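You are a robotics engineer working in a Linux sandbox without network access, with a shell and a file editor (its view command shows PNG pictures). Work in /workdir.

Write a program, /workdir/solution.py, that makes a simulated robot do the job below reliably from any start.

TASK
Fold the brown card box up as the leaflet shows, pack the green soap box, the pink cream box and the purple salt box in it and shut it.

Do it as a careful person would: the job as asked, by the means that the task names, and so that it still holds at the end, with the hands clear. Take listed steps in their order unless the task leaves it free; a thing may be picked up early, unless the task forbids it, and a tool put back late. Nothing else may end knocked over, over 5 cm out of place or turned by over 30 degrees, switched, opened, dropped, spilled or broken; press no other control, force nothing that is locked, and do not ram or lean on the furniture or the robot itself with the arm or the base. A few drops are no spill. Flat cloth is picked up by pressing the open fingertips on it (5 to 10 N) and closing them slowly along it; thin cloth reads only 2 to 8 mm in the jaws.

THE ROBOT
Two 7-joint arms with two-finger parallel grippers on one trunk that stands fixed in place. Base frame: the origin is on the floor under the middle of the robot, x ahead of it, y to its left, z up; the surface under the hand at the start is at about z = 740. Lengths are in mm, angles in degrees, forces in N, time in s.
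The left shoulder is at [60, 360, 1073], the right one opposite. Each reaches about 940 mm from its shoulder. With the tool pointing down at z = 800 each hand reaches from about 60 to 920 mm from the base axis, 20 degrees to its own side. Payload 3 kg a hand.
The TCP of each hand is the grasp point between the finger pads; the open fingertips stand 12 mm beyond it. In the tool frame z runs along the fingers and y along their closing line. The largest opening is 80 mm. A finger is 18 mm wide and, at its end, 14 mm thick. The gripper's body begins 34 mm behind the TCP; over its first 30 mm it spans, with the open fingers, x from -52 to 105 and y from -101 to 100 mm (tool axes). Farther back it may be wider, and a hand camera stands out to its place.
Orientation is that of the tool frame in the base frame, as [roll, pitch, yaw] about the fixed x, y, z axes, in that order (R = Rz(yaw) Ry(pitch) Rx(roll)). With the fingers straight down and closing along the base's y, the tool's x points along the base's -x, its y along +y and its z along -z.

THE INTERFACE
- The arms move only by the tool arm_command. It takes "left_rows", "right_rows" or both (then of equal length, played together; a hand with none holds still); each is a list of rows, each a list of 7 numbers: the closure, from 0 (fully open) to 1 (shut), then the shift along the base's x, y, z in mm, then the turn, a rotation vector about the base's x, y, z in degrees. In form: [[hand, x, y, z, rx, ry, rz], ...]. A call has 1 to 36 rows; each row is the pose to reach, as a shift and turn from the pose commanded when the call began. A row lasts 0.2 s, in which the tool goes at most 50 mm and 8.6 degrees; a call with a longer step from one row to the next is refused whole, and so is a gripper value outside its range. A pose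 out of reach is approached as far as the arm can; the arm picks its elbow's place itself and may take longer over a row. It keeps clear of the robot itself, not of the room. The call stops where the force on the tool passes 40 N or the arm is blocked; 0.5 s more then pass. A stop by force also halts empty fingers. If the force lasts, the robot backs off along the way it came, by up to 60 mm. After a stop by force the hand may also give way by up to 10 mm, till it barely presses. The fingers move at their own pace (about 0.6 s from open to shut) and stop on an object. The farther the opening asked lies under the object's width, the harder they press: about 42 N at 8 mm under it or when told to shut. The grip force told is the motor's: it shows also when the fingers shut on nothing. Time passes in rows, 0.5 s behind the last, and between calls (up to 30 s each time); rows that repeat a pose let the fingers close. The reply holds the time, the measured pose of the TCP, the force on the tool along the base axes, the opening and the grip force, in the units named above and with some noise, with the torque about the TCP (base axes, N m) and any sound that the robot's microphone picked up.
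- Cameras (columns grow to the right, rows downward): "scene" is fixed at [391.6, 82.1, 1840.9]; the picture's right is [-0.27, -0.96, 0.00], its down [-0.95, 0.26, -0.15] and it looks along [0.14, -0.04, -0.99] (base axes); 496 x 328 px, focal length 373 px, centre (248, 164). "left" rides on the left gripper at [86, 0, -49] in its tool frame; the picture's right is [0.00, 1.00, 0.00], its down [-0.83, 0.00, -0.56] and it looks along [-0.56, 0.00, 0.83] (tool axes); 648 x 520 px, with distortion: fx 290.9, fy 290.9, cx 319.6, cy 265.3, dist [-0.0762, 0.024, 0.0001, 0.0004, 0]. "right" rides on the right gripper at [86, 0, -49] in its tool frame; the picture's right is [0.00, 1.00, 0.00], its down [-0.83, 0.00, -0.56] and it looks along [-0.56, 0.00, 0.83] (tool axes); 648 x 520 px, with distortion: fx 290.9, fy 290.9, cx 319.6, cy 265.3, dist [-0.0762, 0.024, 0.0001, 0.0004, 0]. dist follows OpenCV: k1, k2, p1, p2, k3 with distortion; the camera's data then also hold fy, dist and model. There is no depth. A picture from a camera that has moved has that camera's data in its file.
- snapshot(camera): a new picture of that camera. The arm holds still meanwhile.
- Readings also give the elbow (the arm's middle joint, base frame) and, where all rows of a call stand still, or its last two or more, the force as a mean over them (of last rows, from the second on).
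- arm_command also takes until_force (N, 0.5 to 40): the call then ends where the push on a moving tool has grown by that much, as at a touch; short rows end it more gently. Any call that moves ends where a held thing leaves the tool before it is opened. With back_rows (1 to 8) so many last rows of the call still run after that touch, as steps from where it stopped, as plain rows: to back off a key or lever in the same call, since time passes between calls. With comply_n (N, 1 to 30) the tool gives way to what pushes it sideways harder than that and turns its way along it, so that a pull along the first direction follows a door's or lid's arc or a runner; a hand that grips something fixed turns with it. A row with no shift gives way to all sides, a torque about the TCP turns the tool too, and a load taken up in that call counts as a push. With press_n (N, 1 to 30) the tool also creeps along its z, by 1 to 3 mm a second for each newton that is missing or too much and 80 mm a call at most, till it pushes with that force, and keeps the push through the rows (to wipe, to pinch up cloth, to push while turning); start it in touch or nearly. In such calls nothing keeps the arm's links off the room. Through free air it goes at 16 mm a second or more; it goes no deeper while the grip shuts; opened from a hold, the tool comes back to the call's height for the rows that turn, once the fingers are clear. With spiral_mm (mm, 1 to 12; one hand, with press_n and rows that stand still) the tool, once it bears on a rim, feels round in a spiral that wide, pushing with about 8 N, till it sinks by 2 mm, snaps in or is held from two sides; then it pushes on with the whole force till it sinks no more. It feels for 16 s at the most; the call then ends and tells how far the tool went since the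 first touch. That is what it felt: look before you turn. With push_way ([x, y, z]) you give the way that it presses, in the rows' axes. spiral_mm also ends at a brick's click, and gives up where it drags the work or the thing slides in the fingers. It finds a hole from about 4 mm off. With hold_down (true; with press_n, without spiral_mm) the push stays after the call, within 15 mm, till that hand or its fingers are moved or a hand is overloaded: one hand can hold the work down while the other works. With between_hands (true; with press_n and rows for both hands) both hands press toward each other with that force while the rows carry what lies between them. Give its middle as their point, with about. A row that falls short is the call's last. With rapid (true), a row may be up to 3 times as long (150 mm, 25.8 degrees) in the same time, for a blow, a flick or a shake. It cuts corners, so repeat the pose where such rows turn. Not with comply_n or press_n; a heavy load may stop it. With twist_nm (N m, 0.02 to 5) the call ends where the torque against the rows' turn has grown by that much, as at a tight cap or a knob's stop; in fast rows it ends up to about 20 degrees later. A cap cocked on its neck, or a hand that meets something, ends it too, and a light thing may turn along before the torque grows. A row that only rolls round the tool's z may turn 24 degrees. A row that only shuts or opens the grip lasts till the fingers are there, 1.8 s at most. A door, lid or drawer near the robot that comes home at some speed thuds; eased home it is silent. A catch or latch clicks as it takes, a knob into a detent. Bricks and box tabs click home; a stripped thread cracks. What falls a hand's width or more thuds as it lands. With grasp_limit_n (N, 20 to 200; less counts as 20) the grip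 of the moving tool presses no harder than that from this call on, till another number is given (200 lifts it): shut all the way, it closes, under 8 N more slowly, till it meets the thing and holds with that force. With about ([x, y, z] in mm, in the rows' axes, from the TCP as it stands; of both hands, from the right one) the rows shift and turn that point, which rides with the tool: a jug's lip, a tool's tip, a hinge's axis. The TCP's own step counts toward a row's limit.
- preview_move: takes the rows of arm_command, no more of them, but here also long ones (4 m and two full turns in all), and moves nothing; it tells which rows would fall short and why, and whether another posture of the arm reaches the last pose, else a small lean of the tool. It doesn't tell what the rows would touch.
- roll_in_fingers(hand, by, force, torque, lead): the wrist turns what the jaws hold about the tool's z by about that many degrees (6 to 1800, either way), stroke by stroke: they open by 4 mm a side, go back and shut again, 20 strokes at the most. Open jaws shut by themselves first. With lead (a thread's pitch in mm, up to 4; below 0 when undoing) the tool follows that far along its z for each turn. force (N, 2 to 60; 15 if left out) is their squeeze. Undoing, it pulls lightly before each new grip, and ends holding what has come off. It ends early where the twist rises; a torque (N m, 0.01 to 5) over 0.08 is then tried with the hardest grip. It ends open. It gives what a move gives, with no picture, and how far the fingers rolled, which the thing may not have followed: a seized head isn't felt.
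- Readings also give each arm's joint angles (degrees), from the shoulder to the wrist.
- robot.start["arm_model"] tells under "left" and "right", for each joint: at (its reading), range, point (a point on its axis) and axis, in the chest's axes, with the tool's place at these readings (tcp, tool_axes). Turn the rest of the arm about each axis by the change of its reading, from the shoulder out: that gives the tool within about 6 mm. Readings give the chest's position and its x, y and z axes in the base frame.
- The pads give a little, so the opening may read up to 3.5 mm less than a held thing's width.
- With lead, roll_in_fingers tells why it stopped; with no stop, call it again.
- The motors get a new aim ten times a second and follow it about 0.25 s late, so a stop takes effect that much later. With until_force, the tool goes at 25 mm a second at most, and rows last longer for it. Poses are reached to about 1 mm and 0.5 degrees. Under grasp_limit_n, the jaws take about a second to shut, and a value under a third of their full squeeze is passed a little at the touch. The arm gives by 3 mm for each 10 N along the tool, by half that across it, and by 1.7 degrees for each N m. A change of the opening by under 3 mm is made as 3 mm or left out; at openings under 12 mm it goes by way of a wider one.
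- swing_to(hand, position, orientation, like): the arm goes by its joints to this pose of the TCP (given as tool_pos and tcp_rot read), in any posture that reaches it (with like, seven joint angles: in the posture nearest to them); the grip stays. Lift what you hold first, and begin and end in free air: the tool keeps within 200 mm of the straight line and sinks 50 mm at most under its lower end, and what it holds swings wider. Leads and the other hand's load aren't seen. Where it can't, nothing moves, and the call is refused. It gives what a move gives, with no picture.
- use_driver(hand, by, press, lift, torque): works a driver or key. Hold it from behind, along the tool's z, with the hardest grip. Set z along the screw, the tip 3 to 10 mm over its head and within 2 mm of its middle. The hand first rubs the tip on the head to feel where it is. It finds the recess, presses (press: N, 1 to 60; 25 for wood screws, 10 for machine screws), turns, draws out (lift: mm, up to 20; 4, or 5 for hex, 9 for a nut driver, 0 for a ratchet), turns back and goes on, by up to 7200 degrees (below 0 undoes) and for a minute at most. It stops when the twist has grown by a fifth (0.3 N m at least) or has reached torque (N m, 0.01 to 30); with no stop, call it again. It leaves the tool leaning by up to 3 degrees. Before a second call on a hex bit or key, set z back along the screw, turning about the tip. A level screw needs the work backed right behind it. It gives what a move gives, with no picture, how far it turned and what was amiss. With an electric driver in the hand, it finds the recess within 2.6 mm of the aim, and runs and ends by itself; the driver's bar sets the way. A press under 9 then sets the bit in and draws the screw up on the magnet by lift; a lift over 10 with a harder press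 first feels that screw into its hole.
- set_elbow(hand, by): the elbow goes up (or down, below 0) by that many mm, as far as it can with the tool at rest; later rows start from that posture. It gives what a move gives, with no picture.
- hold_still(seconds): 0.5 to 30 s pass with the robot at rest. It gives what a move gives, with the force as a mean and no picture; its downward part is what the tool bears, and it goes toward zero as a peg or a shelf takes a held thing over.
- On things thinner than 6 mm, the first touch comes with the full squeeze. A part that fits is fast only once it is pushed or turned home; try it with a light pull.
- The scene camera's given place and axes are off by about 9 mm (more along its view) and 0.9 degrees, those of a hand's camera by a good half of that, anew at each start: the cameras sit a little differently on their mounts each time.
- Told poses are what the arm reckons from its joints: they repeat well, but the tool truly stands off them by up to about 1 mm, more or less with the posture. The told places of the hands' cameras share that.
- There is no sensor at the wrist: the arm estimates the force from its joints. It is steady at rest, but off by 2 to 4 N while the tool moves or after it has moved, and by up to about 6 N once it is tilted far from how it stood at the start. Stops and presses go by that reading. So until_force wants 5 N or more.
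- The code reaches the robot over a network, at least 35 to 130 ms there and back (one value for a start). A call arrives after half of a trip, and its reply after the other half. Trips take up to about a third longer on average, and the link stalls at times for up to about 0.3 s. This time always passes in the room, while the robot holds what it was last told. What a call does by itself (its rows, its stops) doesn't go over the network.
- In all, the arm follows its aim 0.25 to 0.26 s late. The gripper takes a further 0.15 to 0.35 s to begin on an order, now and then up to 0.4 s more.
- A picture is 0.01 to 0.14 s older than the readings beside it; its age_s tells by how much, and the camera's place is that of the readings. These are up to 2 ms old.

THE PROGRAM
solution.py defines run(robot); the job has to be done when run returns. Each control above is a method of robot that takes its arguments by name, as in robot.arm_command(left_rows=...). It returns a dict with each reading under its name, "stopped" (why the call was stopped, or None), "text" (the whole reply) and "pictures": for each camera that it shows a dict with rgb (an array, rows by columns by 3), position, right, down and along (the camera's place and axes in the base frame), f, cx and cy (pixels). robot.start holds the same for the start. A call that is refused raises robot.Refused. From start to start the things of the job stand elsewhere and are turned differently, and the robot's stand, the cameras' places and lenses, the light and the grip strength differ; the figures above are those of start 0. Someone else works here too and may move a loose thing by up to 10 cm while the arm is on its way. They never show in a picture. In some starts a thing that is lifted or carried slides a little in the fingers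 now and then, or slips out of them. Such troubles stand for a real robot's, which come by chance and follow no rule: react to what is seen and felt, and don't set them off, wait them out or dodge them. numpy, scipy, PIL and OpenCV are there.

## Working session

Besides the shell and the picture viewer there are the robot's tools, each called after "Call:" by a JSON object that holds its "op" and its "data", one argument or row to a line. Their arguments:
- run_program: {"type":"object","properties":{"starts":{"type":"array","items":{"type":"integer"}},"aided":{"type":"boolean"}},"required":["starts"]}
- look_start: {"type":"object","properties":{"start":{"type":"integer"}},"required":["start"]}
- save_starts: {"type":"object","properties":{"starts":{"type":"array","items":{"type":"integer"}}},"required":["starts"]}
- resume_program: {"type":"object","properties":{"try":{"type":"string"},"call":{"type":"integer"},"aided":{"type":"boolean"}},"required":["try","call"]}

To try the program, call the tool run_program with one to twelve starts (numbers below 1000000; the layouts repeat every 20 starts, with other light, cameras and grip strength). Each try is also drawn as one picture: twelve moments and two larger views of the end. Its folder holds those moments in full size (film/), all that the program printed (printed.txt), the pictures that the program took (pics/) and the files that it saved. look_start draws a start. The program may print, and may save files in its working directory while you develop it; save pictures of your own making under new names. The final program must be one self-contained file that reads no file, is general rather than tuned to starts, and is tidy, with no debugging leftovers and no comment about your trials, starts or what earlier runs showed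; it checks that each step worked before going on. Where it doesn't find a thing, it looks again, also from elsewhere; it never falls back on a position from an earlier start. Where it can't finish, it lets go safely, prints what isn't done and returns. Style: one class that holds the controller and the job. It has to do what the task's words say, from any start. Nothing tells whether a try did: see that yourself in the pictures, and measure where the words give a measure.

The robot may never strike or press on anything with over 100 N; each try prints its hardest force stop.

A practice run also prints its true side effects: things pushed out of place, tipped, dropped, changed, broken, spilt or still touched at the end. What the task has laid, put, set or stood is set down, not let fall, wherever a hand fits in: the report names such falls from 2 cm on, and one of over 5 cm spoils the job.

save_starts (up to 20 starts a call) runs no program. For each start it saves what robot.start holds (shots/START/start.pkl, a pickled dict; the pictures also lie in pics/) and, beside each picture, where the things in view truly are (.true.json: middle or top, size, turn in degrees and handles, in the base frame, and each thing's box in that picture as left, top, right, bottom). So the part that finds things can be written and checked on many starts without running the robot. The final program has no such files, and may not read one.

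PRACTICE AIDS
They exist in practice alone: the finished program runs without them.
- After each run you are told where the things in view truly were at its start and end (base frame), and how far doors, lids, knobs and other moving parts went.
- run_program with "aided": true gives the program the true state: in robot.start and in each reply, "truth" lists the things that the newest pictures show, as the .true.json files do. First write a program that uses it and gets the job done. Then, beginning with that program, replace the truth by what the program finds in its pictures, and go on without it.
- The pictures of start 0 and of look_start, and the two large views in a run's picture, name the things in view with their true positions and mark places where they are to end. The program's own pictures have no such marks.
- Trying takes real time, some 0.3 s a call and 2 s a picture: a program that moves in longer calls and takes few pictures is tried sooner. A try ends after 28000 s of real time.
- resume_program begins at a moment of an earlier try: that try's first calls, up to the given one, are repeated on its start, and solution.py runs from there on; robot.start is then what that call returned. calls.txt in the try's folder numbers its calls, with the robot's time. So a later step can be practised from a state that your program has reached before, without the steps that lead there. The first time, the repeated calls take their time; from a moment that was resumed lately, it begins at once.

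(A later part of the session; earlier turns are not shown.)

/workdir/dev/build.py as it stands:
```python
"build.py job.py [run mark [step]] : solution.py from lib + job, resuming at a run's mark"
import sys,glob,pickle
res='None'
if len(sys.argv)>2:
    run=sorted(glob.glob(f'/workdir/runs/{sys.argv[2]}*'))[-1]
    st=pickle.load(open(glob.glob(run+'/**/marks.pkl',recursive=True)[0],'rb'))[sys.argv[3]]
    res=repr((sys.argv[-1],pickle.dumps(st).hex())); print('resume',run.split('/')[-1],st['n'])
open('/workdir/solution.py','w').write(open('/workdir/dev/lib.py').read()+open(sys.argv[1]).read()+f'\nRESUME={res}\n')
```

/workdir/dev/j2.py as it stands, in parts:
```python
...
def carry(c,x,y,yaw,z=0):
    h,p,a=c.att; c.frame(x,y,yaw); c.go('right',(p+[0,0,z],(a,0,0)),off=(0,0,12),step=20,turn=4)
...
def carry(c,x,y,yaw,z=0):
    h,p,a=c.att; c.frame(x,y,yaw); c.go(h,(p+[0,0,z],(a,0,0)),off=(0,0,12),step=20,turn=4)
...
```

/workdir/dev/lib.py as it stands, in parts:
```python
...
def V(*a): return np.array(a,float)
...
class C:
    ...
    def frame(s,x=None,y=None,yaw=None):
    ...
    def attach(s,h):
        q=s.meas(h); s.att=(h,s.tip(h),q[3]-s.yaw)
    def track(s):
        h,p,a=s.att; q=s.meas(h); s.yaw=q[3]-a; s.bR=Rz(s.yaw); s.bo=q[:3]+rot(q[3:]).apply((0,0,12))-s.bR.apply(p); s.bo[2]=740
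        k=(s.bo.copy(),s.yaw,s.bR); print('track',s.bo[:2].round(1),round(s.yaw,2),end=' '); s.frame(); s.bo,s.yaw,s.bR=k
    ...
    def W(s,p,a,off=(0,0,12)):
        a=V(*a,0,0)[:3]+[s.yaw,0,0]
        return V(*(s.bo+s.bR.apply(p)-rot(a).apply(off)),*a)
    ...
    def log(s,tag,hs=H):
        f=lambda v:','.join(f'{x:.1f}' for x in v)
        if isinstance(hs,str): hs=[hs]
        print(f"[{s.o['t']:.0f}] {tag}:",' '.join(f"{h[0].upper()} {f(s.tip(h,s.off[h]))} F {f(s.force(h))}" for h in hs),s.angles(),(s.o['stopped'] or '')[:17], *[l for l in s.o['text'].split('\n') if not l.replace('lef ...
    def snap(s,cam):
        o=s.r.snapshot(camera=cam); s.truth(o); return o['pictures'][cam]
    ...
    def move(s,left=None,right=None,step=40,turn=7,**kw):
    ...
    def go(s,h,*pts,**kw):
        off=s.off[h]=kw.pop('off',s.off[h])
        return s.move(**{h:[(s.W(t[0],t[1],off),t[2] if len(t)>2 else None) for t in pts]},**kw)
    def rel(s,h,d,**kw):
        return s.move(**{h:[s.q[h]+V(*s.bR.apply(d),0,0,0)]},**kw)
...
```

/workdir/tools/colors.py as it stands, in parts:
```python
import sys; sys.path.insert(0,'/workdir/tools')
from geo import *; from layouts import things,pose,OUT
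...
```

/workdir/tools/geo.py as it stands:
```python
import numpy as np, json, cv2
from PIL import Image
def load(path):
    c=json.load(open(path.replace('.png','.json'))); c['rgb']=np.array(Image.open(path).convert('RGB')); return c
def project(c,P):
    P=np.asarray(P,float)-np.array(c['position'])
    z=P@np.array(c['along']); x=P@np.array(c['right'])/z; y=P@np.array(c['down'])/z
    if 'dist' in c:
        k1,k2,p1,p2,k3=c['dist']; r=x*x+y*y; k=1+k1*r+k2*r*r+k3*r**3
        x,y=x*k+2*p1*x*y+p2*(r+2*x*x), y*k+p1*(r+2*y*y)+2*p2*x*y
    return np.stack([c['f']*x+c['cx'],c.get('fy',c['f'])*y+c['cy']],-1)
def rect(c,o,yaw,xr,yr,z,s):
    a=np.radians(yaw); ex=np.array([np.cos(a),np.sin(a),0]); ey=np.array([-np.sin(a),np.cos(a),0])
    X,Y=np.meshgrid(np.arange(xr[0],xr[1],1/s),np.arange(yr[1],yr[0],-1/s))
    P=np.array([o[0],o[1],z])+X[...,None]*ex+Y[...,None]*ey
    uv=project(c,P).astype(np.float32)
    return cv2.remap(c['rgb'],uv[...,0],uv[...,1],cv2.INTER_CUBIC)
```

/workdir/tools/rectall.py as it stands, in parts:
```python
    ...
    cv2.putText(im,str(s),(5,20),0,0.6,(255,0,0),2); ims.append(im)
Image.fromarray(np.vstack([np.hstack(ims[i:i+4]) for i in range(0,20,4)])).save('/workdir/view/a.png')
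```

```bash
cd /workdir
cat > dev/s1.py <<'E'
HL=(180,-8,0)
def look(c):
    c.move(left=[V(380,300,1030,180,-15,0)],right=[V(380,-170,1030,180,-15,0)]); c.snap('left'); c.snap('right'); c.frame()
    x,y=min(c.bo[0],520),c.bo[1]
    c.move(left=[V(x,y+220,1000,90,-10,0)],right=[V(x,y-200,1000,270,-10,0)]); c.snap('left'); c.snap('right'); c.log('views')
def drag(c):
    b=c.bo.copy(); T={(687,136):(520,220,'A'),(466,206):(440,280,'A'),(575,57):(480,170,'B'),(439,46):(440,140,'B'),(651,56):(520,200,'C'),(457,196):(430,230,'C'),(593,-9):(520,140,'D'),(516,198):(500,240,'D')}
    tx,ty,m=T[min(T,key=lambda v:np.linalg.norm(b[:2]-v))]; print('variant',m)
    R=(180,0,0) if m=='D' else HL
    c.move(left=[c.W((0,85,130),R)],right=[V(420,min(b[1],ty)-260,950,270,-10,0)]); c.snap('left')
    c.go('left',((0,85,10),R)); c.go('left',((0,85,-2),R),step=3,until_force=6); c.log('touch','left')
    c.rel('left',(0,0,{'A':-4,'B':-2,'C':-7,'D':-4}[m])); c.attach('left'); z=c.q['left'][2]; c.log('press','left')
    c.frame(tx,ty,0); q=c.W((0,85,0),R); q[2]=z; q0=c.q['left']
    for k in (.5,1):
        c.move(left=[q0+k*(q-q0)],step=10 if m=='A' else 20,turn=3,**({'press_n':10} if m=='B' else {})); c.log('dragged','left'); c.snap('left'); c.track()
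    c.snap('right'); c.go('right',((-110,-160,150),(270,0,0))); c.snap('right'); c.log('near')
STEPS=[look,drag]
E
python3 dev/build.py dev/s1.py
```

```text
(no output)
```

Call:
{"op": "run_program", "data": {
  "starts": [20,29,10,17,3,18,5,6],
  "aided": true
}}

```text
start 20: the program ran to its end; ended at 21 s after 18 calls; force stops 0; side effects: post box back is still touched; post box lid is still touched; picture: runs/046_start20/film.png
truly, at the start (base frame, mm): brown card box middle [687.0, 136.0, 741.0], turned 35.0 degrees; green soap box middle [445.0, -235.0, 751.0], turned -121.0 degrees; brown card box inside top [686.0, 138.0, 743.0], turned 35.0 degrees; pink cream box middle [558.0, -128.0, 751.0], turned -115.0 degrees; purple salt box middle [445.0, -75.0, 751.0], turned 100.0 degrees; brown card box back wall middle [617.0, 235.0, 741.0], turned to -0.0 degrees (shut 90.0, open 0.0); brown card box left back ear middle [525.0, 166.0, 741.0], turned to 0.0 degrees (shut 90.0, open 0.0); brown card box right back ear middle [713.0, 299.0, 741.0], turned to 0.0 degrees (shut 90.0, open 0.0); brown card box lid middle [550.0, 329.0, 741.0], turned to 0.0 degrees (shut 90.0, open 0.0); brown card box left side middle [592.0, 69.0, 741.0], turned to 0.0 degrees (shut 90.0, open 0.0); brown card box left lid wing middle [463.0, 272.0, 741.0], turned to 0.0 degrees (shut 90.0, open 0.0); brown card box right side middle [781.0, 203.0, 741.0], turned to -0.0 degrees (shut 90.0, open 0.0); brown card box right lid wing middle [634.0, 393.0, 741.0], turned to 0.0 degrees (shut 90.0, open 0.0); brown card box front wall middle [756.0, 37.0, 741.0], turned to -0.0 degrees (shut 90.0, open 0.0); brown card box left front ear middle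 [660.0, -27.0, 741.0], turned to -0.0 degrees (shut 90.0, open 0.0); brown card box lid flap middle [487.0, 420.0, 741.0], turned to 0.0 degrees (shut 90.0, open 0.0)
truly, at the end (base frame, mm): brown card box middle [611.0, 189.0, 741.0], turned 29.0 degrees; green soap box middle [445.0, -235.0, 751.0], turned -121.0 degrees; brown card box inside top [610.0, 190.0, 743.0], turned 29.0 degrees; pink cream box middle [558.0, -128.0, 751.0], turned -115.0 degrees; purple salt box middle [445.0, -75.0, 751.0], turned 100.0 degrees; brown card box back wall middle [552.0, 294.0, 741.0], turned to -0.0 degrees (shut 90.0, open 0.0); brown card box lid middle [496.0, 396.0, 741.0], turned to 0.0 degrees (shut 90.0, open 0.0); brown card box left back ear middle [453.0, 236.0, 742.0], turned to 0.1 degrees (shut 90.0, open 0.0); brown card box left lid wing middle [403.0, 348.0, 742.0], turned to 0.2 degrees (shut 90.0, open 0.0); brown card box right back ear middle [655.0, 348.0, 742.0], turned to 0.1 degrees (shut 90.0, open 0.0); brown card box right lid wing middle [586.0, 449.0, 742.0], turned to 0.3 degrees (shut 90.0, open 0.0); brown card box left side middle [509.0, 133.0, 742.0], turned to 0.1 degrees (shut 90.0, open 0.0); brown card box right side middle [712.0, 245.0, 742.0], turned to 0.1 degrees (shut 90.0, open 0.0); brown card box lid flap middle [443.0, 493.0, 742.0], turned to 0.0 degrees (shut 90.0, open 0.0); brown card box left front ear middle [566.0, 30.0, 742.0], turned to 0.2 degrees (shut 90.0, open 0.0); brown card box front wall middle [669.0, 83.0, 742.0], turned to -0.0 degrees (shut 90.0, open 0.0)
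truly, parts that move: brown card box back wall turns from 90 (shut) to 0 (open) degrees: -0 at the start, -0 to -0 on the way, -0 at the end; brown card box left back ear turns from 90 (shut) to 0 (open) degrees: 0 at the start, 0 to 0.1 on the way, 0.1 at the end; brown card box right back ear turns from 90 (shut) to 0 (open) degrees: 0 at the start, 0 to 0.1 on the way, 0.1 at the end; brown card box lid turns from 90 (shut) to 0 (open) degrees: 0 at the start, 0 to 0 on the way, 0 at the end; brown card box left side turns from 90 (shut) to 0 (open) degrees: 0 at the start, 0 to 0.1 on the way, 0.1 at the end; brown card box left lid wing turns from 90 (shut) to 0 (open) degrees: 0 at the start, 0 to 0.2 on the way, 0.2 at the end; brown card box right side turns from 90 (shut) to 0 (open) degrees: -0 at the start, -0 to 0.1 on the way, 0.1 at the end; brown card box right lid wing turns from 90 (shut) to 0 (open) degrees: 0 at the start, 0 to 0.4 on the way, 0.3 at the end
--- look (call 0)
frame 686.8 136.0 35.11
[6] views: L -8.7,277.5,248.2 F -0.9,1.2,-2.5 R -252.3,-70.1,247.8 F -0.5,1.8,0.2  box=687,136,741 y35 t0 
--- drag (call 6)
variant A
[14] touch: L 0.1,85.1,4.5 F -0.6,-0.2,-1.0  stopped in row 4 
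[14] press: L 0.1,85.0,4.2 F -3.0,2.2,7.3  
[17] dragged: L 60.8,34.7,4.4 F 0.1,-1.2,5.4  box=654,162,741 y32 t0 
track [606.3 173.7] 17.51 frame 654.0 162.0 32.28
[19] dragged: L -40.8,150.1,4.2 F 3.4,-2.1,7.8  box=611,189,741 y29 t0 
track [522.3 219.5] 0.11 frame 611.0 188.6 28.72
[21] near: L -0.4,85.1,4.0 F 2.4,-1.0,9.3 R -109.9,-160.1,149.4 F 0.4,0.6,-0.6  
--- end (call 18)

start 29: the program ran to its end; ended at 18 s after 18 calls; force stops 0; side effects: post box is still touched; post box back is still touched; picture: runs/046_start29/film.png
truly, at the start (base frame, mm): brown card box middle [466.0, 206.0, 741.0], turned -44.0 degrees; green soap box middle [428.0, -193.0, 751.0], turned 119.0 degrees; brown card box inside top [467.0, 208.0, 743.0], turned -44.0 degrees; pink cream box middle [571.0, -166.0, 751.0], turned -52.0 degrees; purple salt box middle [581.0, -32.0, 751.0], turned -119.0 degrees; brown card box back wall middle [549.0, 294.0, 741.0], turned to -0.0 degrees (shut 90.0, open 0.0); brown card box right back ear middle [631.0, 212.0, 741.0], turned to 0.0 degrees (shut 90.0, open 0.0); brown card box lid middle [629.0, 377.0, 741.0], turned to 0.0 degrees (shut 90.0, open 0.0); brown card box left back ear middle [464.0, 371.0, 741.0], turned to 0.0 degrees (shut 90.0, open 0.0); brown card box right lid wing middle [707.0, 308.0, 741.0], turned to 0.0 degrees (shut 90.0, open 0.0); brown card box right side middle [550.0, 127.0, 741.0], turned to -0.0 degrees (shut 90.0, open 0.0); brown card box left lid wing middle [556.0, 452.0, 741.0], turned to 0.0 degrees (shut 90.0, open 0.0); brown card box left side middle [382.0, 286.0, 741.0], turned to 0.0 degrees (shut 90.0, open 0.0); brown card box lid flap middle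 [705.0, 458.0, 741.0], turned to 0.0 degrees (shut 90.0, open 0.0); brown card box front wall middle [383.0, 119.0, 741.0], turned to -0.0 degrees (shut 90.0, open 0.0); brown card box right front ear middle [469.0, 42.0, 741.0], turned to -0.0 degrees (shut 90.0, open 0.0)
truly, at the end (base frame, mm): brown card box middle [423.0, 267.0, 741.0], turned -34.0 degrees; green soap box middle [428.0, -193.0, 751.0], turned 119.0 degrees; brown card box inside top [424.0, 268.0, 743.0], turned -34.0 degrees; pink cream box middle [571.0, -166.0, 751.0], turned -52.0 degrees; purple salt box middle [581.0, -32.0, 751.0], turned -119.0 degrees; brown card box back wall middle [490.0, 367.0, 741.0], turned to 0.0 degrees (shut 90.0, open 0.0); brown card box left back ear middle [392.0, 429.0, 742.0], turned to 0.2 degrees (shut 90.0, open 0.0); brown card box left side middle [327.0, 331.0, 742.0], turned to 0.2 degrees (shut 90.0, open 0.0); brown card box lid middle [554.0, 463.0, 741.0], turned to 0.0 degrees (shut 90.0, open 0.0); brown card box right back ear middle [584.0, 300.0, 742.0], turned to 0.3 degrees (shut 90.0, open 0.0); brown card box inner wall middle [320.0, 113.0, 742.0], turned to -0.0 degrees (shut 90.0, open 0.0); brown card box wall top middle [338.0, 139.0, 742.0], turned to 0.0 degrees (shut 90.0, open 0.0); brown card box left lid wing middle [469.0, 524.0, 742.0], turned to 0.2 degrees (shut 90.0, open 0.0); brown card box front wall middle [356.0, 166.0, 742.0], turned to -0.0 degrees (shut 90.0, open 0.0); brown card box right side middle [519.0, 202.0, 742.0], turned to 0.2 degrees (shut 90.0, open 0.0); brown card box right front ear middle [454.0, 105.0, 742.0], turned to 0.0 degrees (shut 90.0, open 0.0)
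truly, parts that move: brown card box back wall turns from 90 (shut) to 0 (open) degrees: -0 at the start, -0 to -0 on the way, 0 at the end; brown card box right back ear turns from 90 (shut) to 0 (open) degrees: 0 at the start, 0 to 0.3 on the way, 0.3 at the end; brown card box lid turns from 90 (shut) to 0 (open) degrees: 0 at the start, 0 to 0 on the way, 0 at the end; brown card box left back ear turns from 90 (shut) to 0 (open) degrees: 0 at the start, 0 to 0.2 on the way, 0.2 at the end; brown card box right lid wing turns from 90 (shut) to 0 (open) degrees: 0 at the start, 0 to 0.1 on the way, 0.1 at the end; brown card box right side turns from 90 (shut) to 0 (open) degrees: -0 at the start, -0 to 0.2 on the way, 0.2 at the end; brown card box left lid wing turns from 90 (shut) to 0 (open) degrees: 0 at the start, 0 to 0.2 on the way, 0.2 at the end; brown card box left side turns from 90 (shut) to 0 (open) degrees: 0 at the start, 0 to 0.2 on the way, 0.2 at the end
--- look (call 0)
frame 466.0 206.4 -43.53
[6] views: L -153.5,161.4,248.8 F 0.6,-1.2,0.2 R 139.5,-146.9,248.7 F -0.7,-1.0,0.6  box=466,206,741 y-44 t0 
--- drag (call 6)
variant A
[11] touch: L -0.1,85.4,4.7 F 0.3,0.1,0.5  stopped in row 4 
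[12] press: L -0.0,85.5,4.3 F -3.3,-1.0,10.0  
[14] dragged: L 44.3,35.4,4.4 F 4.0,-3.7,9.0  box=446,234,741 y-39 t0 
track [451.8 236.3] -22.33 frame 446.0 234.2 -39.15
[16] dragged: L -57.6,114.5,4.3 F 3.6,-3.5,10.2  box=423,267,741 y-34 t0 
track [441.3 278.6] -0.53 frame 423.0 266.6 -33.86
[18] near: L -0.2,85.7,4.2 F 1.8,-3.8,9.8 R -110.7,-159.2,150.1 F -0.7,-1.4,0.0  
--- end (call 18)

start 10: the program ran to its end; ended at 17 s after 18 calls; force stops 0; side effects: post box is still touched; post box left back ear is still touched; picture: runs/046_start10/film.png
truly, at the start (base frame, mm): brown card box middle [575.0, 57.0, 741.0], turned -34.0 degrees; green soap box middle [417.0, -193.0, 751.0], turned -126.0 degrees; brown card box inside top [576.0, 59.0, 743.0], turned -34.0 degrees; pink cream box middle [735.0, -133.0, 751.0], turned 154.0 degrees; purple salt box middle [644.0, -254.0, 751.0], turned 169.0 degrees; brown card box left side middle [479.0, 121.0, 741.0], turned to -0.0 degrees (shut 90.0, open 0.0); brown card box left back ear middle [544.0, 219.0, 741.0], turned to 0.0 degrees (shut 90.0, open 0.0); brown card box back wall middle [642.0, 158.0, 741.0], turned to -0.0 degrees (shut 90.0, open 0.0); brown card box left front ear middle [414.0, 23.0, 741.0], turned to -0.0 degrees (shut 90.0, open 0.0); brown card box inner wall middle [473.0, -97.0, 741.0], turned to -0.0 degrees (shut 90.0, open 0.0); brown card box left lid wing middle [621.0, 315.0, 741.0], turned to 0.0 degrees (shut 90.0, open 0.0); brown card box wall top middle [490.0, -70.0, 741.0], turned to -0.0 degrees (shut 90.0, open 0.0); brown card box right front ear middle [606.0, -105.0, 741.0], turned to -0.0 degrees (shut 90.0, open 0.0);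 brown card box lid middle [706.0, 254.0, 741.0], turned to 0.0 degrees (shut 90.0, open 0.0); brown card box front wall middle [508.0, -43.0, 741.0], turned to -0.0 degrees (shut 90.0, open 0.0); brown card box right side middle [671.0, -7.0, 741.0], turned to -0.0 degrees (shut 90.0, open 0.0)
truly, at the end (base frame, mm): brown card box middle [527.0, 114.0, 741.0], turned -26.0 degrees; green soap box middle [417.0, -193.0, 751.0], turned -126.0 degrees; brown card box inside top [528.0, 116.0, 743.0], turned -26.0 degrees; pink cream box middle [735.0, -133.0, 751.0], turned 154.0 degrees; purple salt box middle [644.0, -254.0, 751.0], turned 169.0 degrees; brown card box left back ear middle [475.0, 271.0, 741.0], turned to -0.0 degrees (shut 90.0, open 0.0); brown card box back wall middle [580.0, 223.0, 741.0], turned to 0.0 degrees (shut 90.0, open 0.0); brown card box left side middle [423.0, 165.0, 741.0], turned to 0.0 degrees (shut 90.0, open 0.0); brown card box left lid wing middle [537.0, 376.0, 742.0], turned to 0.2 degrees (shut 90.0, open 0.0); brown card box lid middle [630.0, 327.0, 741.0], turned to -0.0 degrees (shut 90.0, open 0.0); brown card box left front ear middle [372.0, 59.0, 742.0], turned to 0.3 degrees (shut 90.0, open 0.0); brown card box wall top middle [461.0, -23.0, 742.0], turned to -0.0 degrees (shut 90.0, open 0.0); brown card box inner wall middle [447.0, -52.0, 742.0], turned to 0.0 degrees (shut 90.0, open 0.0); brown card box front wall middle [475.0, 6.0, 742.0], turned to 0.0 degrees (shut 90.0, open 0.0); brown card box right back ear middle [683.0, 170.0, 742.0], turned to 0.3 degrees (shut 90.0, open 0.0); brown card box right side middle [632.0, 64.0, 742.0], turned to 0.3 degrees (shut 90.0, open 0.0)
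truly, parts that move: brown card box left side turns from 90 (shut) to 0 (open) degrees: -0 at the start, -0 to 0.1 on the way, 0 at the end; brown card box left back ear turns from 90 (shut) to 0 (open) degrees: 0 at the start, 0 to 0.2 on the way, -0 at the end; brown card box back wall turns from 90 (shut) to 0 (open) degrees: -0 at the start, -0 to -0 on the way, 0 at the end; brown card box left front ear turns from 90 (shut) to 0 (open) degrees: -0 at the start, -0 to 0.3 on the way, 0.3 at the end; brown card box inner wall turns from 90 (shut) to 0 (open) degrees: -0 at the start, -0 to -0 on the way, 0 at the end; brown card box left lid wing turns from 90 (shut) to 0 (open) degrees: 0 at the start, 0 to 0.2 on the way, 0.2 at the end; brown card box wall top turns from 90 (shut) to 0 (open) degrees: -0 at the start, -0 to -0 on the way, -0 at the end; brown card box right front ear turns from 90 (shut) to 0 (open) degrees: -0 at the start, -0 to -0 on the way, -0 at the end
--- look (call 0)
frame 575.0 57.2 -33.75
[5] views: L -169.0,153.5,248.0 F -2.5,-0.4,1.1 R 66.6,-198.4,248.1 F -1.7,-0.7,0.9  box=575,57,741 y-34 t0 
--- drag (call 6)
variant B
[10] touch: L 0.3,84.4,4.4 F -1.0,0.3,1.4  stopped in row 4 
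[11] press: L 0.3,84.5,4.2 F -2.7,0.2,5.2  
[13] dragged: L 71.6,21.7,4.4 F 0.4,-1.6,5.5  box=550,83,741 y-31 t0 
track [526.7 111. ] -16.95 frame 550.0 83.4 -30.97
[15] dragged: L -87.0,124.8,4.5 F 0.5,-0.7,4.0  box=528,114,741 y-26 t0 
track [479.6 171.2] 0.05 frame 527.6 114.4 -25.76
[16] near: L 0.1,84.4,4.5 F -1.3,2.4,6.7 R -110.0,-159.9,150.3 F -1.2,-0.2,-1.0  box=527,114,741 y-26 t0 
--- end (call 18)

start 17: the program ran to its end; ended at 14 s after 12 calls; force stops 1, the hardest at 40 N; side effects: none; picture: runs/046_start17/film.png
truly, at the start (base frame, mm): brown card box middle [439.0, 46.0, 741.0], turned 21.0 degrees; green soap box middle [494.0, -261.0, 751.0], turned 26.0 degrees; brown card box inside top [439.0, 47.0, 743.0], turned 21.0 degrees; pink cream box middle [412.0, -391.0, 751.0], turned -136.0 degrees; purple salt box middle [605.0, -242.0, 751.0], turned -135.0 degrees; brown card box right side middle [547.0, 87.0, 741.0], turned to -0.0 degrees (shut 90.0, open 0.0); brown card box back wall middle [396.0, 158.0, 741.0], turned to -0.0 degrees (shut 90.0, open 0.0); brown card box front wall middle [483.0, -67.0, 741.0], turned to -0.0 degrees (shut 90.0, open 0.0); brown card box right back ear middle [505.0, 197.0, 741.0], turned to 0.0 degrees (shut 90.0, open 0.0); brown card box right front ear middle [589.0, -23.0, 741.0], turned to -0.0 degrees (shut 90.0, open 0.0); brown card box left side middle [331.0, 4.0, 741.0], turned to 0.0 degrees (shut 90.0, open 0.0); brown card box wall top middle [494.0, -97.0, 741.0], turned to -0.0 degrees (shut 90.0, open 0.0); brown card box inner wall middle [506.0, -127.0, 741.0], turned to -0.0 degrees (shut 90.0, open 0.0); brown card box left back ear middle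 [289.0, 114.0, 741.0], turned to 0.0 degrees (shut 90.0, open 0.0); brown card box left front ear middle [374.0, -106.0, 741.0], turned to -0.0 degrees (shut 90.0, open 0.0); brown card box lid middle [354.0, 266.0, 741.0], turned to -0.0 degrees (shut 90.0, open 0.0)
truly, at the end (base frame, mm): brown card box middle [442.0, 50.0, 741.0], turned 20.0 degrees; green soap box middle [494.0, -261.0, 751.0], turned 26.0 degrees; brown card box inside top [441.0, 52.0, 743.0], turned 20.0 degrees; pink cream box middle [412.0, -391.0, 751.0], turned -136.0 degrees; purple salt box middle [605.0, -242.0, 751.0], turned -135.0 degrees; brown card box back wall middle [399.0, 164.0, 742.0], turned to 0.0 degrees (shut 90.0, open 0.0); brown card box right back ear middle [509.0, 201.0, 742.0], turned to 0.1 degrees (shut 90.0, open 0.0); brown card box left back ear middle [292.0, 120.0, 742.0], turned to 0.1 degrees (shut 90.0, open 0.0); brown card box right side middle [550.0, 91.0, 742.0], turned to 0.1 degrees (shut 90.0, open 0.0); brown card box left side middle [333.0, 10.0, 742.0], turned to 0.1 degrees (shut 90.0, open 0.0); brown card box lid middle [359.0, 272.0, 742.0], turned to -0.0 degrees (shut 90.0, open 0.0); brown card box right lid wing middle [456.0, 312.0, 742.0], turned to 0.1 degrees (shut 90.0, open 0.0); brown card box left lid wing middle [260.0, 238.0, 742.0], turned to 0.1 degrees (shut 90.0, open 0.0); brown card box front wall middle [484.0, -63.0, 742.0], turned to 0.1 degrees (shut 90.0, open 0.0); brown card box right front ear middle [591.0, -19.0, 742.0], turned to 0.0 degrees (shut 90.0, open 0.0); brown card box left front ear middle [375.0, -100.0, 742.0], turned to 0.0 degrees (shut 90.0, open 0.0)
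truly, parts that move: brown card box right side turns from 90 (shut) to 0 (open) degrees: -0 at the start, -0 to 0.1 on the way, 0.1 at the end; brown card box back wall turns from 90 (shut) to 0 (open) degrees: -0 at the start, -0 to -0 on the way, 0 at the end; brown card box front wall turns from 90 (shut) to 0 (open) degrees: -0 at the start, -0 to 0.1 on the way, 0.1 at the end; brown card box right back ear turns from 90 (shut) to 0 (open) degrees: 0 at the start, 0 to 0.1 on the way, 0.1 at the end; brown card box right front ear turns from 90 (shut) to 0 (open) degrees: -0 at the start, -0 to -0 on the way, 0 at the end; brown card box left side turns from 90 (shut) to 0 (open) degrees: 0 at the start, 0 to 0.1 on the way, 0.1 at the end; brown card box wall top turns from 90 (shut) to 0 (open) degrees: -0 at the start, -0 to -0 on the way, -0 at the end; brown card box inner wall turns from 90 (shut) to 0 (open) degrees: -0 at the start, -0 to -0 on the way, -0 at the end
--- look (call 0)
frame 439.2 45.6 21.17
[5] views: L 80.3,207.3,247.5 F 0.1,-0.3,0.6 R -73.1,-188.0,247.9 F -0.2,0.1,-0.3  box=439,46,741 y21 t0 
--- drag (call 6)
variant B
[12] touch: L -0.1,84.8,4.5 F 0.6,2.4,1.5  stopped in row 4 
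[13] press: L -0.1,84.8,4.4 F -0.6,3.5,5.8  
[14] !!: L -27.9,-6.9,4.4 F -0.3,0.8,-0.1 R -19.6,-356.5,198.4 F 0.1,1.2,0.4  box=442,50,741 y20 t0 stopped in row 3  stops so far: 1, the hardest at 40 N
stopped in row 3 (left hand): the force on the tool passed its limit at 40 N (the readings are from after the stop); the commanded pose is now the measured one

start 3: the program ran to its end; ended at 17 s after 14 calls; force stops 1, the hardest at 40 N; side effects: none; picture: runs/046_start3/film.png
truly, at the start (base frame, mm): brown card box middle [651.0, 56.0, 741.0], turned 19.0 degrees; green soap box middle [451.0, -79.0, 751.0], turned 140.0 degrees; brown card box inside top [651.0, 58.0, 743.0], turned 19.0 degrees; pink cream box middle [504.0, -362.0, 751.0], turned -73.0 degrees; purple salt box middle [690.0, -346.0, 751.0], turned -32.0 degrees; brown card box back wall middle [612.0, 171.0, 741.0], turned to -0.0 degrees (shut 90.0, open 0.0); brown card box right back ear middle [723.0, 205.0, 741.0], turned to 0.0 degrees (shut 90.0, open 0.0); brown card box right side middle [761.0, 94.0, 741.0], turned to -0.0 degrees (shut 90.0, open 0.0); brown card box left back ear middle [504.0, 130.0, 741.0], turned to 0.0 degrees (shut 90.0, open 0.0); brown card box left side middle [542.0, 19.0, 741.0], turned to 0.0 degrees (shut 90.0, open 0.0); brown card box lid middle [575.0, 280.0, 741.0], turned to 0.0 degrees (shut 90.0, open 0.0); brown card box front wall middle [690.0, -58.0, 741.0], turned to -0.0 degrees (shut 90.0, open 0.0); brown card box right lid wing middle [673.0, 317.0, 741.0], turned to 0.0 degrees (shut 90.0, open 0.0); brown card box right front ear middle [799.0, -18.0, 741.0], turned to -0.0 degrees (shut 90.0,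 open 0.0); leaflet middle [942.0, 76.0, 873.0], turned -80.0 degrees; brown card box wall top middle [701.0, -89.0, 741.0], turned to -0.0 degrees (shut 90.0, open 0.0)
truly, at the end (base frame, mm): brown card box middle [584.0, 144.0, 742.0], turned 14.0 degrees; green soap box middle [451.0, -79.0, 751.0], turned 140.0 degrees; brown card box inside top [584.0, 146.0, 743.0], turned 14.0 degrees; pink cream box middle [504.0, -362.0, 751.0], turned -73.0 degrees; purple salt box middle [690.0, -346.0, 751.0], turned -32.0 degrees; brown card box back wall middle [555.0, 262.0, 741.0], turned to -0.0 degrees (shut 90.0, open 0.0); brown card box left back ear middle [444.0, 231.0, 742.0], turned to 0.4 degrees (shut 90.0, open 0.0); brown card box lid middle [528.0, 374.0, 741.0], turned to 0.0 degrees (shut 90.0, open 0.0); brown card box left lid wing middle [425.0, 352.0, 742.0], turned to 0.4 degrees (shut 90.0, open 0.0); brown card box right back ear middle [668.0, 286.0, 742.0], turned to 0.3 degrees (shut 90.0, open 0.0); brown card box right lid wing middle [629.0, 402.0, 742.0], turned to 0.5 degrees (shut 90.0, open 0.0); brown card box left side middle [472.0, 117.0, 742.0], turned to 0.3 degrees (shut 90.0, open 0.0); brown card box right side middle [696.0, 172.0, 742.0], turned to 0.3 degrees (shut 90.0, open 0.0); brown card box front wall middle [613.0, 27.0, 742.0], turned to -0.0 degrees (shut 90.0, open 0.0); brown card box left front ear middle [500.0, 3.0, 742.0], turned to 0.2 degrees (shut 90.0, open 0.0); brown card box right front ear middle [724.0, 57.0, 742.0], turned to 0.2 degrees (shut 90.0, open 0.0)
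truly, parts that move: brown card box back wall turns from 90 (shut) to 0 (open) degrees: -0 at the start, -0 to -0 on the way, -0 at the end; brown card box right back ear turns from 90 (shut) to 0 (open) degrees: 0 at the start, 0 to 0.3 on the way, 0.3 at the end; brown card box right side turns from 90 (shut) to 0 (open) degrees: -0 at the start, -0 to 0.3 on the way, 0.3 at the end; brown card box left back ear turns from 90 (shut) to 0 (open) degrees: 0 at the start, 0 to 0.4 on the way, 0.4 at the end; brown card box left side turns from 90 (shut) to 0 (open) degrees: 0 at the start, 0 to 0.3 on the way, 0.3 at the end; brown card box lid turns from 90 (shut) to 0 (open) degrees: 0 at the start, 0 to 0 on the way, 0 at the end; brown card box front wall turns from 90 (shut) to 0 (open) degrees: -0 at the start, -0 to 0.1 on the way, -0 at the end; brown card box right lid wing turns from 90 (shut) to 0 (open) degrees: 0 at the start, 0 to 0.5 on the way, 0.5 at the end
--- look (call 0)
frame 651.2 56.3 18.91
[6] views: L -51.8,252.5,248.1 F 1.3,-0.5,0.7 R -189.6,-148.4,248.4 F 1.3,-2.1,0.1  box=651,56,741 y19 t0 
--- drag (call 6)
variant C
[13] touch: L -0.3,84.2,4.3 F 1.9,-0.9,1.6  box=652,56,741 y19 t0 stopped in row 4 
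[13] press: L -0.2,84.1,4.0 F -2.2,1.2,15.4  
[15] dragged: L 54.8,7.7,3.8 F 2.7,-6.5,14.0  box=618,101,741 y16 t0 
track [588.3 124.7] 9.11 frame 618.2 101.0 16.12
[17] !!: L -33.5,154.8,4.0 F -0.6,-1.7,-1.4 R -218.5,-299.9,198.5 F 0.1,-4.1,0.1  box=584,144,742 y14 t0 stopped in row 5  stops so far: 1, the hardest at 40 N
stopped in row 5 (left hand): the force on the tool passed its limit at 40 N (the readings are from after the stop); the commanded pose is now the measured one

start 18: the program ran to its end; ended at 16 s after 18 calls; force stops 0; side effects: post box is still touched; post box back is still touched; picture: runs/046_start18/film.png
truly, at the start (base frame, mm): brown card box middle [457.0, 196.0, 741.0], turned -26.0 degrees; green soap box middle [531.0, -220.0, 751.0], turned -66.0 degrees; brown card box inside top [458.0, 197.0, 743.0], turned -26.0 degrees; pink cream box middle [386.0, -238.0, 751.0], turned 144.0 degrees; purple salt box middle [345.0, -100.0, 751.0], turned -6.0 degrees; brown card box right side middle [561.0, 144.0, 741.0], turned to -0.0 degrees (shut 90.0, open 0.0); brown card box right back ear middle [613.0, 250.0, 741.0], turned to 0.0 degrees (shut 90.0, open 0.0); brown card box back wall middle [511.0, 304.0, 741.0], turned to -0.0 degrees (shut 90.0, open 0.0); brown card box right front ear middle [509.0, 39.0, 741.0], turned to -0.0 degrees (shut 90.0, open 0.0); brown card box front wall middle [404.0, 88.0, 741.0], turned to -0.0 degrees (shut 90.0, open 0.0); leaflet middle [824.0, 151.0, 873.0], turned -81.0 degrees; brown card box left side middle [354.0, 247.0, 741.0], turned to -0.0 degrees (shut 90.0, open 0.0); brown card box right lid wing middle [658.0, 364.0, 741.0], turned to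 0.0 degrees (shut 90.0, open 0.0); brown card box wall top middle [389.0, 59.0, 741.0], turned to -0.0 degrees (shut 90.0, open 0.0); brown card box left back ear middle [406.0, 352.0, 741.0], turned to 0.0 degrees (shut 90.0, open 0.0); brown card box lid middle [562.0, 408.0, 741.0], turned to 0.0 degrees (shut 90.0, open 0.0)
truly, at the end (base frame, mm): brown card box middle [424.0, 223.0, 741.0], turned -20.0 degrees; brown card box inside top [425.0, 225.0, 743.0], turned -20.0 degrees; purple salt box middle [345.0, -100.0, 751.0], turned -6.0 degrees; brown card box back wall middle [466.0, 337.0, 741.0], turned to 0.0 degrees (shut 90.0, open 0.0); brown card box left back ear middle [357.0, 374.0, 742.0], turned to 0.1 degrees (shut 90.0, open 0.0); brown card box left side middle [316.0, 264.0, 742.0], turned to 0.2 degrees (shut 90.0, open 0.0); brown card box right back ear middle [573.0, 294.0, 742.0], turned to 0.1 degrees (shut 90.0, open 0.0); brown card box lid middle [506.0, 445.0, 741.0], turned to 0.0 degrees (shut 90.0, open 0.0); brown card box right side middle [533.0, 183.0, 742.0], turned to 0.1 degrees (shut 90.0, open 0.0); brown card box inner wall middle [360.0, 50.0, 742.0], turned to 0.0 degrees (shut 90.0, open 0.0); brown card box wall top middle [371.0, 80.0, 742.0], turned to 0.0 degrees (shut 90.0, open 0.0); brown card box left lid wing middle [409.0, 485.0, 742.0], turned to 0.2 degrees (shut 90.0, open 0.0); brown card box front wall middle [383.0, 110.0, 742.0], turned to 0.1 degrees (shut 90.0, open 0.0); brown card box left front ear middle [275.0, 153.0, 742.0], turned to 0.0 degrees (shut 90.0, open 0.0); brown card box right lid wing middle [606.0, 412.0, 742.0], turned to 0.1 degrees (shut 90.0, open 0.0); brown card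 box right front ear middle [492.0, 73.0, 742.0], turned to 0.0 degrees (shut 90.0, open 0.0)
truly, parts that move: brown card box right side turns from 90 (shut) to 0 (open) degrees: -0 at the start, -0 to 0.1 on the way, 0.1 at the end; brown card box right back ear turns from 90 (shut) to 0 (open) degrees: 0 at the start, 0 to 0.1 on the way, 0.1 at the end; brown card box back wall turns from 90 (shut) to 0 (open) degrees: -0 at the start, -0 to -0 on the way, 0 at the end; brown card box right front ear turns from 90 (shut) to 0 (open) degrees: -0 at the start, -0 to -0 on the way, 0 at the end; brown card box front wall turns from 90 (shut) to 0 (open) degrees: -0 at the start, -0 to 0.1 on the way, 0.1 at the end; brown card box left side turns from 90 (shut) to 0 (open) degrees: -0 at the start, -0 to 0.2 on the way, 0.2 at the end; brown card box right lid wing turns from 90 (shut) to 0 (open) degrees: 0 at the start, 0 to 0.1 on the way, 0.1 at the end; brown card box wall top turns from 90 (shut) to 0 (open) degrees: -0 at the start, -0 to -0 on the way, 0 at the end
--- look (call 0)
frame 457.4 195.8 -26.28
[5] views: L -98.4,198.4,247.8 F 1.5,1.2,1.2 R 89.9,-181.1,248.0 F 0.5,-1.5,1.2  box=457,196,741 y-26 t0 
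--- drag (call 6)
variant C
[10] touch: L -0.5,85.2,4.7 F 0.1,2.6,0.6  stopped in row 4 
[11] press: L 0.2,85.1,4.3 F -5.1,1.8,17.8  box=458,196,741 y-26 t0 
[13] dragged: L 37.4,60.8,4.5 F 7.8,-0.2,8.2  box=443,208,742 y-24 t0 
track [447.4 208.1] -13.48 frame 443.0 208.0 -23.86
[14] dragged: L -35.8,98.4,4.5 F 7.4,-0.7,15.1  box=425,223,741 y-20 t0 
track [435.  227.1] -0.18 frame 425.0 223.0 -20.29
[16] near: L -0.2,85.4,4.4 F 6.7,-3.2,15.7 R -110.2,-160.2,149.7 F -0.4,-0.5,1.0  box=424,223,741 y-20 t0 
--- end (call 18)

start 5: the program ran to its end; ended at 13 s after 12 calls; force stops 1, the hardest at 40 N; side effects: post box is still touched; picture: runs/046_start5/film.png
truly, at the start (base frame, mm): brown card box middle [593.0, -9.0, 741.0], turned -20.0 degrees; green soap box middle [531.0, -321.0, 751.0], turned -174.0 degrees; brown card box inside top [594.0, -7.0, 743.0], turned -20.0 degrees; pink cream box middle [676.0, -299.0, 751.0], turned 20.0 degrees; purple salt box middle [436.0, -312.0, 751.0], turned -125.0 degrees; brown card box inner wall middle [529.0, -182.0, 741.0], turned to -0.0 degrees (shut 90.0, open 0.0); brown card box wall top middle [540.0, -152.0, 741.0], turned to -0.0 degrees (shut 90.0, open 0.0); brown card box left side middle [485.0, 32.0, 741.0], turned to 0.0 degrees (shut 90.0, open 0.0); brown card box left front ear middle [444.0, -79.0, 741.0], turned to -0.0 degrees (shut 90.0, open 0.0); brown card box front wall middle [551.0, -122.0, 741.0], turned to -0.0 degrees (shut 90.0, open 0.0); brown card box left back ear middle [526.0, 142.0, 741.0], turned to 0.0 degrees (shut 90.0, open 0.0); brown card box right front ear middle [660.0, -159.0, 741.0], turned to -0.0 degrees (shut 90.0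, open 0.0); brown card box back wall middle [635.0, 105.0, 741.0], turned to -0.0 degrees (shut 90.0, open 0.0); brown card box left lid wing middle [578.0, 253.0, 741.0], turned to 0.0 degrees (shut 90.0, open 0.0)
truly, at the end (base frame, mm): brown card box middle [592.0, -6.0, 741.0], turned -20.0 degrees; green soap box middle [531.0, -321.0, 751.0], turned -174.0 degrees; brown card box inside top [592.0, -5.0, 743.0], turned -20.0 degrees; pink cream box middle [676.0, -299.0, 751.0], turned 20.0 degrees; purple salt box middle [436.0, -312.0, 751.0], turned -125.0 degrees; brown card box back wall middle [633.0, 107.0, 741.0], turned to 0.0 degrees (shut 90.0, open 0.0); brown card box left back ear middle [524.0, 144.0, 742.0], turned to 0.1 degrees (shut 90.0, open 0.0); brown card box right back ear middle [741.0, 64.0, 742.0], turned to 0.1 degrees (shut 90.0, open 0.0); brown card box left side middle [483.0, 34.0, 742.0], turned to 0.0 degrees (shut 90.0, open 0.0); brown card box lid middle [673.0, 216.0, 741.0], turned to -0.0 degrees (shut 90.0, open 0.0); brown card box right side middle [700.0, -46.0, 742.0], turned to 0.0 degrees (shut 90.0, open 0.0); brown card box left lid wing middle [576.0, 255.0, 742.0], turned to 0.0 degrees (shut 90.0, open 0.0); brown card box right lid wing middle [773.0, 183.0, 742.0], turned to 0.1 degrees (shut 90.0, open 0.0); brown card box front wall middle [550.0, -120.0, 742.0], turned to 0.0 degrees (shut 90.0, open 0.0); brown card box left front ear middle [443.0, -77.0, 742.0], turned to 0.0 degrees (shut 90.0, open 0.0); brown card box right front ear middle [660.0, -156.0, 742.0], turned to 0.0 degrees (shut 90.0, open 0.0)
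truly, parts that move: brown card box inner wall turns from 90 (shut) to 0 (open) degrees: -0 at the start, -0 to -0 on the way, -0 at the end; brown card box wall top turns from 90 (shut) to 0 (open) degrees: -0 at the start, -0 to -0 on the way, -0 at the end; brown card box left side turns from 90 (shut) to 0 (open) degrees: 0 at the start, 0 to 0 on the way, 0 at the end; brown card box left front ear turns from 90 (shut) to 0 (open) degrees: -0 at the start, -0 to -0 on the way, 0 at the end; brown card box front wall turns from 90 (shut) to 0 (open) degrees: -0 at the start, -0 to -0 on the way, 0 at the end; brown card box left back ear turns from 90 (shut) to 0 (open) degrees: 0 at the start, 0 to 0.1 on the way, 0.1 at the end; brown card box right front ear turns from 90 (shut) to 0 (open) degrees: -0 at the start, -0 to -0 on the way, 0 at the end; brown card box back wall turns from 90 (shut) to 0 (open) degrees: -0 at the start, -0 to -0 on the way, 0 at the end
--- look (call 0)
frame 593.0 -8.5 -20.42
[5] views: L -145.8,182.6,247.9 F -2.6,-0.2,0.7 R 2.3,-214.9,248.5 F -1.8,0.6,0.0  box=593,-9,741 y-20 t0 
--- drag (call 6)
variant D
[11] touch: L 0.6,85.5,3.4 F -0.9,-0.0,1.3  stopped in row 4 
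[12] press: L 0.7,85.3,3.3 F -4.0,0.0,8.8  
[13] !!: L 94.6,-56.4,3.5 F -1.2,0.1,0.9 R -100.3,-410.0,197.9 F -0.5,-0.1,0.2  box=592,-6,741 y-20 t0 stopped in row 3  stops so far: 1, the hardest at 40 N
stopped in row 3 (left hand): the force on the tool passed its limit at 40 N (the readings are from after the stop); the commanded pose is now the measured one

start 6: the program ran to its end; ended at 13 s after 12 calls; force stops 1, the hardest at 40 N; side effects: post box is still touched; picture: runs/046_start6/film.png
truly, at the start (base frame, mm): brown card box middle [516.0, 198.0, 741.0], turned 16.0 degrees; green soap box middle [432.0, -163.0, 751.0], turned -105.0 degrees; brown card box inside top [516.0, 199.0, 743.0], turned 16.0 degrees; pink cream box middle [581.0, -196.0, 751.0], turned 94.0 degrees; purple salt box middle [582.0, -52.0, 751.0], turned 177.0 degrees; brown card box back wall middle [482.0, 314.0, 741.0], turned to -0.0 degrees (shut 90.0, open 0.0); brown card box left side middle [405.0, 165.0, 741.0], turned to 0.0 degrees (shut 90.0, open 0.0); brown card box left back ear middle [372.0, 278.0, 741.0], turned to 0.0 degrees (shut 90.0, open 0.0); brown card box right side middle [627.0, 230.0, 741.0], turned to -0.0 degrees (shut 90.0, open 0.0); brown card box front wall middle [550.0, 82.0, 741.0], turned to -0.0 degrees (shut 90.0, open 0.0); brown card box right back ear middle [594.0, 343.0, 741.0], turned to 0.0 degrees (shut 90.0, open 0.0); brown card box left front ear middle [438.0, 52.0, 741.0], turned to -0.0 degrees (shut 90.0, open 0.0); brown card box wall top middle [559.0, 50.0, 741.0], turned to -0.0 degrees (shut 90.0, open 0.0); brown card box lid middle [450.0, 424.0, 741.0], turned to 0.0 degrees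 (shut 90.0, open 0.0); brown card box left lid wing middle [349.0, 399.0, 741.0], turned to 0.0 degrees (shut 90.0, open 0.0); brown card box right front ear middle [660.0, 117.0, 741.0], turned to -0.0 degrees (shut 90.0, open 0.0)
truly, at the end (base frame, mm): brown card box middle [517.0, 201.0, 742.0], turned 16.0 degrees; green soap box middle [432.0, -163.0, 751.0], turned -105.0 degrees; brown card box inside top [516.0, 203.0, 743.0], turned 16.0 degrees; pink cream box middle [581.0, -196.0, 751.0], turned 94.0 degrees; purple salt box middle [582.0, -52.0, 751.0], turned 177.0 degrees; brown card box back wall middle [484.0, 317.0, 741.0], turned to -0.0 degrees (shut 90.0, open 0.0); brown card box right back ear middle [596.0, 345.0, 742.0], turned to 0.0 degrees (shut 90.0, open 0.0); brown card box left back ear middle [374.0, 283.0, 742.0], turned to 0.0 degrees (shut 90.0, open 0.0); brown card box right side middle [628.0, 232.0, 742.0], turned to 0.0 degrees (shut 90.0, open 0.0); brown card box left side middle [406.0, 170.0, 742.0], turned to 0.0 degrees (shut 90.0, open 0.0); brown card box lid middle [453.0, 428.0, 741.0], turned to -0.0 degrees (shut 90.0, open 0.0); brown card box right lid wing middle [553.0, 460.0, 742.0], turned to 0.0 degrees (shut 90.0, open 0.0); brown card box left lid wing middle [351.0, 403.0, 742.0], turned to 0.0 degrees (shut 90.0, open 0.0); brown card box front wall middle [550.0, 85.0, 742.0], turned to 0.1 degrees (shut 90.0, open 0.0); brown card box right front ear middle [660.0, 119.0, 742.0], turned to -0.0 degrees (shut 90.0, open 0.0); brown card box left front ear middle [438.0, 56.0, 742.0], turned to 0.0 degrees (shut 90.0, open 0.0)
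truly, parts that move: brown card box back wall turns from 90 (shut) to 0 (open) degrees: -0 at the start, -0 to -0 on the way, -0 at the end; brown card box left side turns from 90 (shut) to 0 (open) degrees: 0 at the start, 0 to 0 on the way, 0 at the end; brown card box left back ear turns from 90 (shut) to 0 (open) degrees: 0 at the start, 0 to 0 on the way, 0 at the end; brown card box right side turns from 90 (shut) to 0 (open) degrees: -0 at the start, -0 to -0 on the way, 0 at the end; brown card box front wall turns from 90 (shut) to 0 (open) degrees: -0 at the start, -0 to 0.1 on the way, 0.1 at the end; brown card box right back ear turns from 90 (shut) to 0 (open) degrees: 0 at the start, 0 to 0 on the way, 0 at the end; brown card box left front ear turns from 90 (shut) to 0 (open) degrees: -0 at the start, -0 to -0 on the way, 0 at the end; brown card box wall top turns from 90 (shut) to 0 (open) degrees: -0 at the start, -0 to -0 on the way, -0 at the end
--- look (call 0)
frame 516.1 197.8 16.19
[5] views: L 61.7,213.0,248.6 F 0.5,0.5,1.1 R -56.2,-194.0,248.2 F 2.1,-1.2,-0.8  box=516,198,741 y16 t0 
--- drag (call 6)
variant D
[12] touch: L -0.2,84.9,3.5 F -1.2,1.5,0.2  stopped in row 4 
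[12] press: L -0.1,84.9,3.3 F -4.5,3.4,11.7  
[13] !!: L -6.5,45.0,3.3 F -1.9,-0.8,1.1 R -79.9,-304.5,198.2 F 1.0,-0.5,-1.9  box=517,201,741 y16 t0 stopped in row 3  stops so far: 1, the hardest at 40 N
stopped in row 3 (left hand): the force on the tool passed its limit at 40 N (the readings are from after the stop); the commanded pose is now the measured one
```

```bash
cd /workdir
ls runs/046_start10/pics; python3 - <<'E'
import sys; sys.path.insert(0,'/workdir/tools')
from geo import *; from clear import PAN
c=load('/workdir/runs/045_start11/pics/'+sorted(__import__('os').listdir('/workdir/runs/045_start11/pics'))[7].replace('.json','.png'))
import glob
fs=sorted(glob.glob('/workdir/runs/045_start11/pics/*.png')); print(fs)
ims=[]
for f in fs[5:8]:
    c=load(f); im=rect(c,(507.8,233.4),6.08,(-170,170),(-240,400),743,1.8).copy()
    for n,(_,_,_,P) in PAN.items():
        P=np.array(P); cv2.polylines(im,[(np.c_[(P[:,0]+170)*1.8,(400-P[:,1])*1.8]*16).astype(np.int32)],1,(255,0,0),1,cv2.LINE_AA,4)
    ims.append(im)
Image.fromarray(np.hstack(ims)).save('/workdir/view/a.png')
E
```

```text
000_left.json
000_left.png
000_right.json
000_right.png
000_scene.json
000_scene.png
002_left.json
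002_left.png
003_right.json
003_right.png
006_left.json
006_left.png
007_right.json
007_right.png
009_left.json
009_left.png
015_left.json
015_left.png
017_left.json
017_left.png
018_right.json
018_right.png
021_right.json
021_right.png
['/workdir/runs/045_start11/pics/000_left.png', '/workdir/runs/045_start11/pics/000_right.png', '/workdir/runs/045_start11/pics/000_scene.png', '/workdir/runs/045_start11/pics/002_left.png', '/workdir/runs/045_start11/pics/003_right.png', '/workdir/runs/045_start11/pics/006_left.png', '/workdir/runs/045_start11/pics/007_right.png', '/workdir/runs/045_start11/pics/009_left.png', '/workdir/runs/045_start11/pics/015_left.png', '/workdir/runs/045_start11/pics/016_right.png']
```

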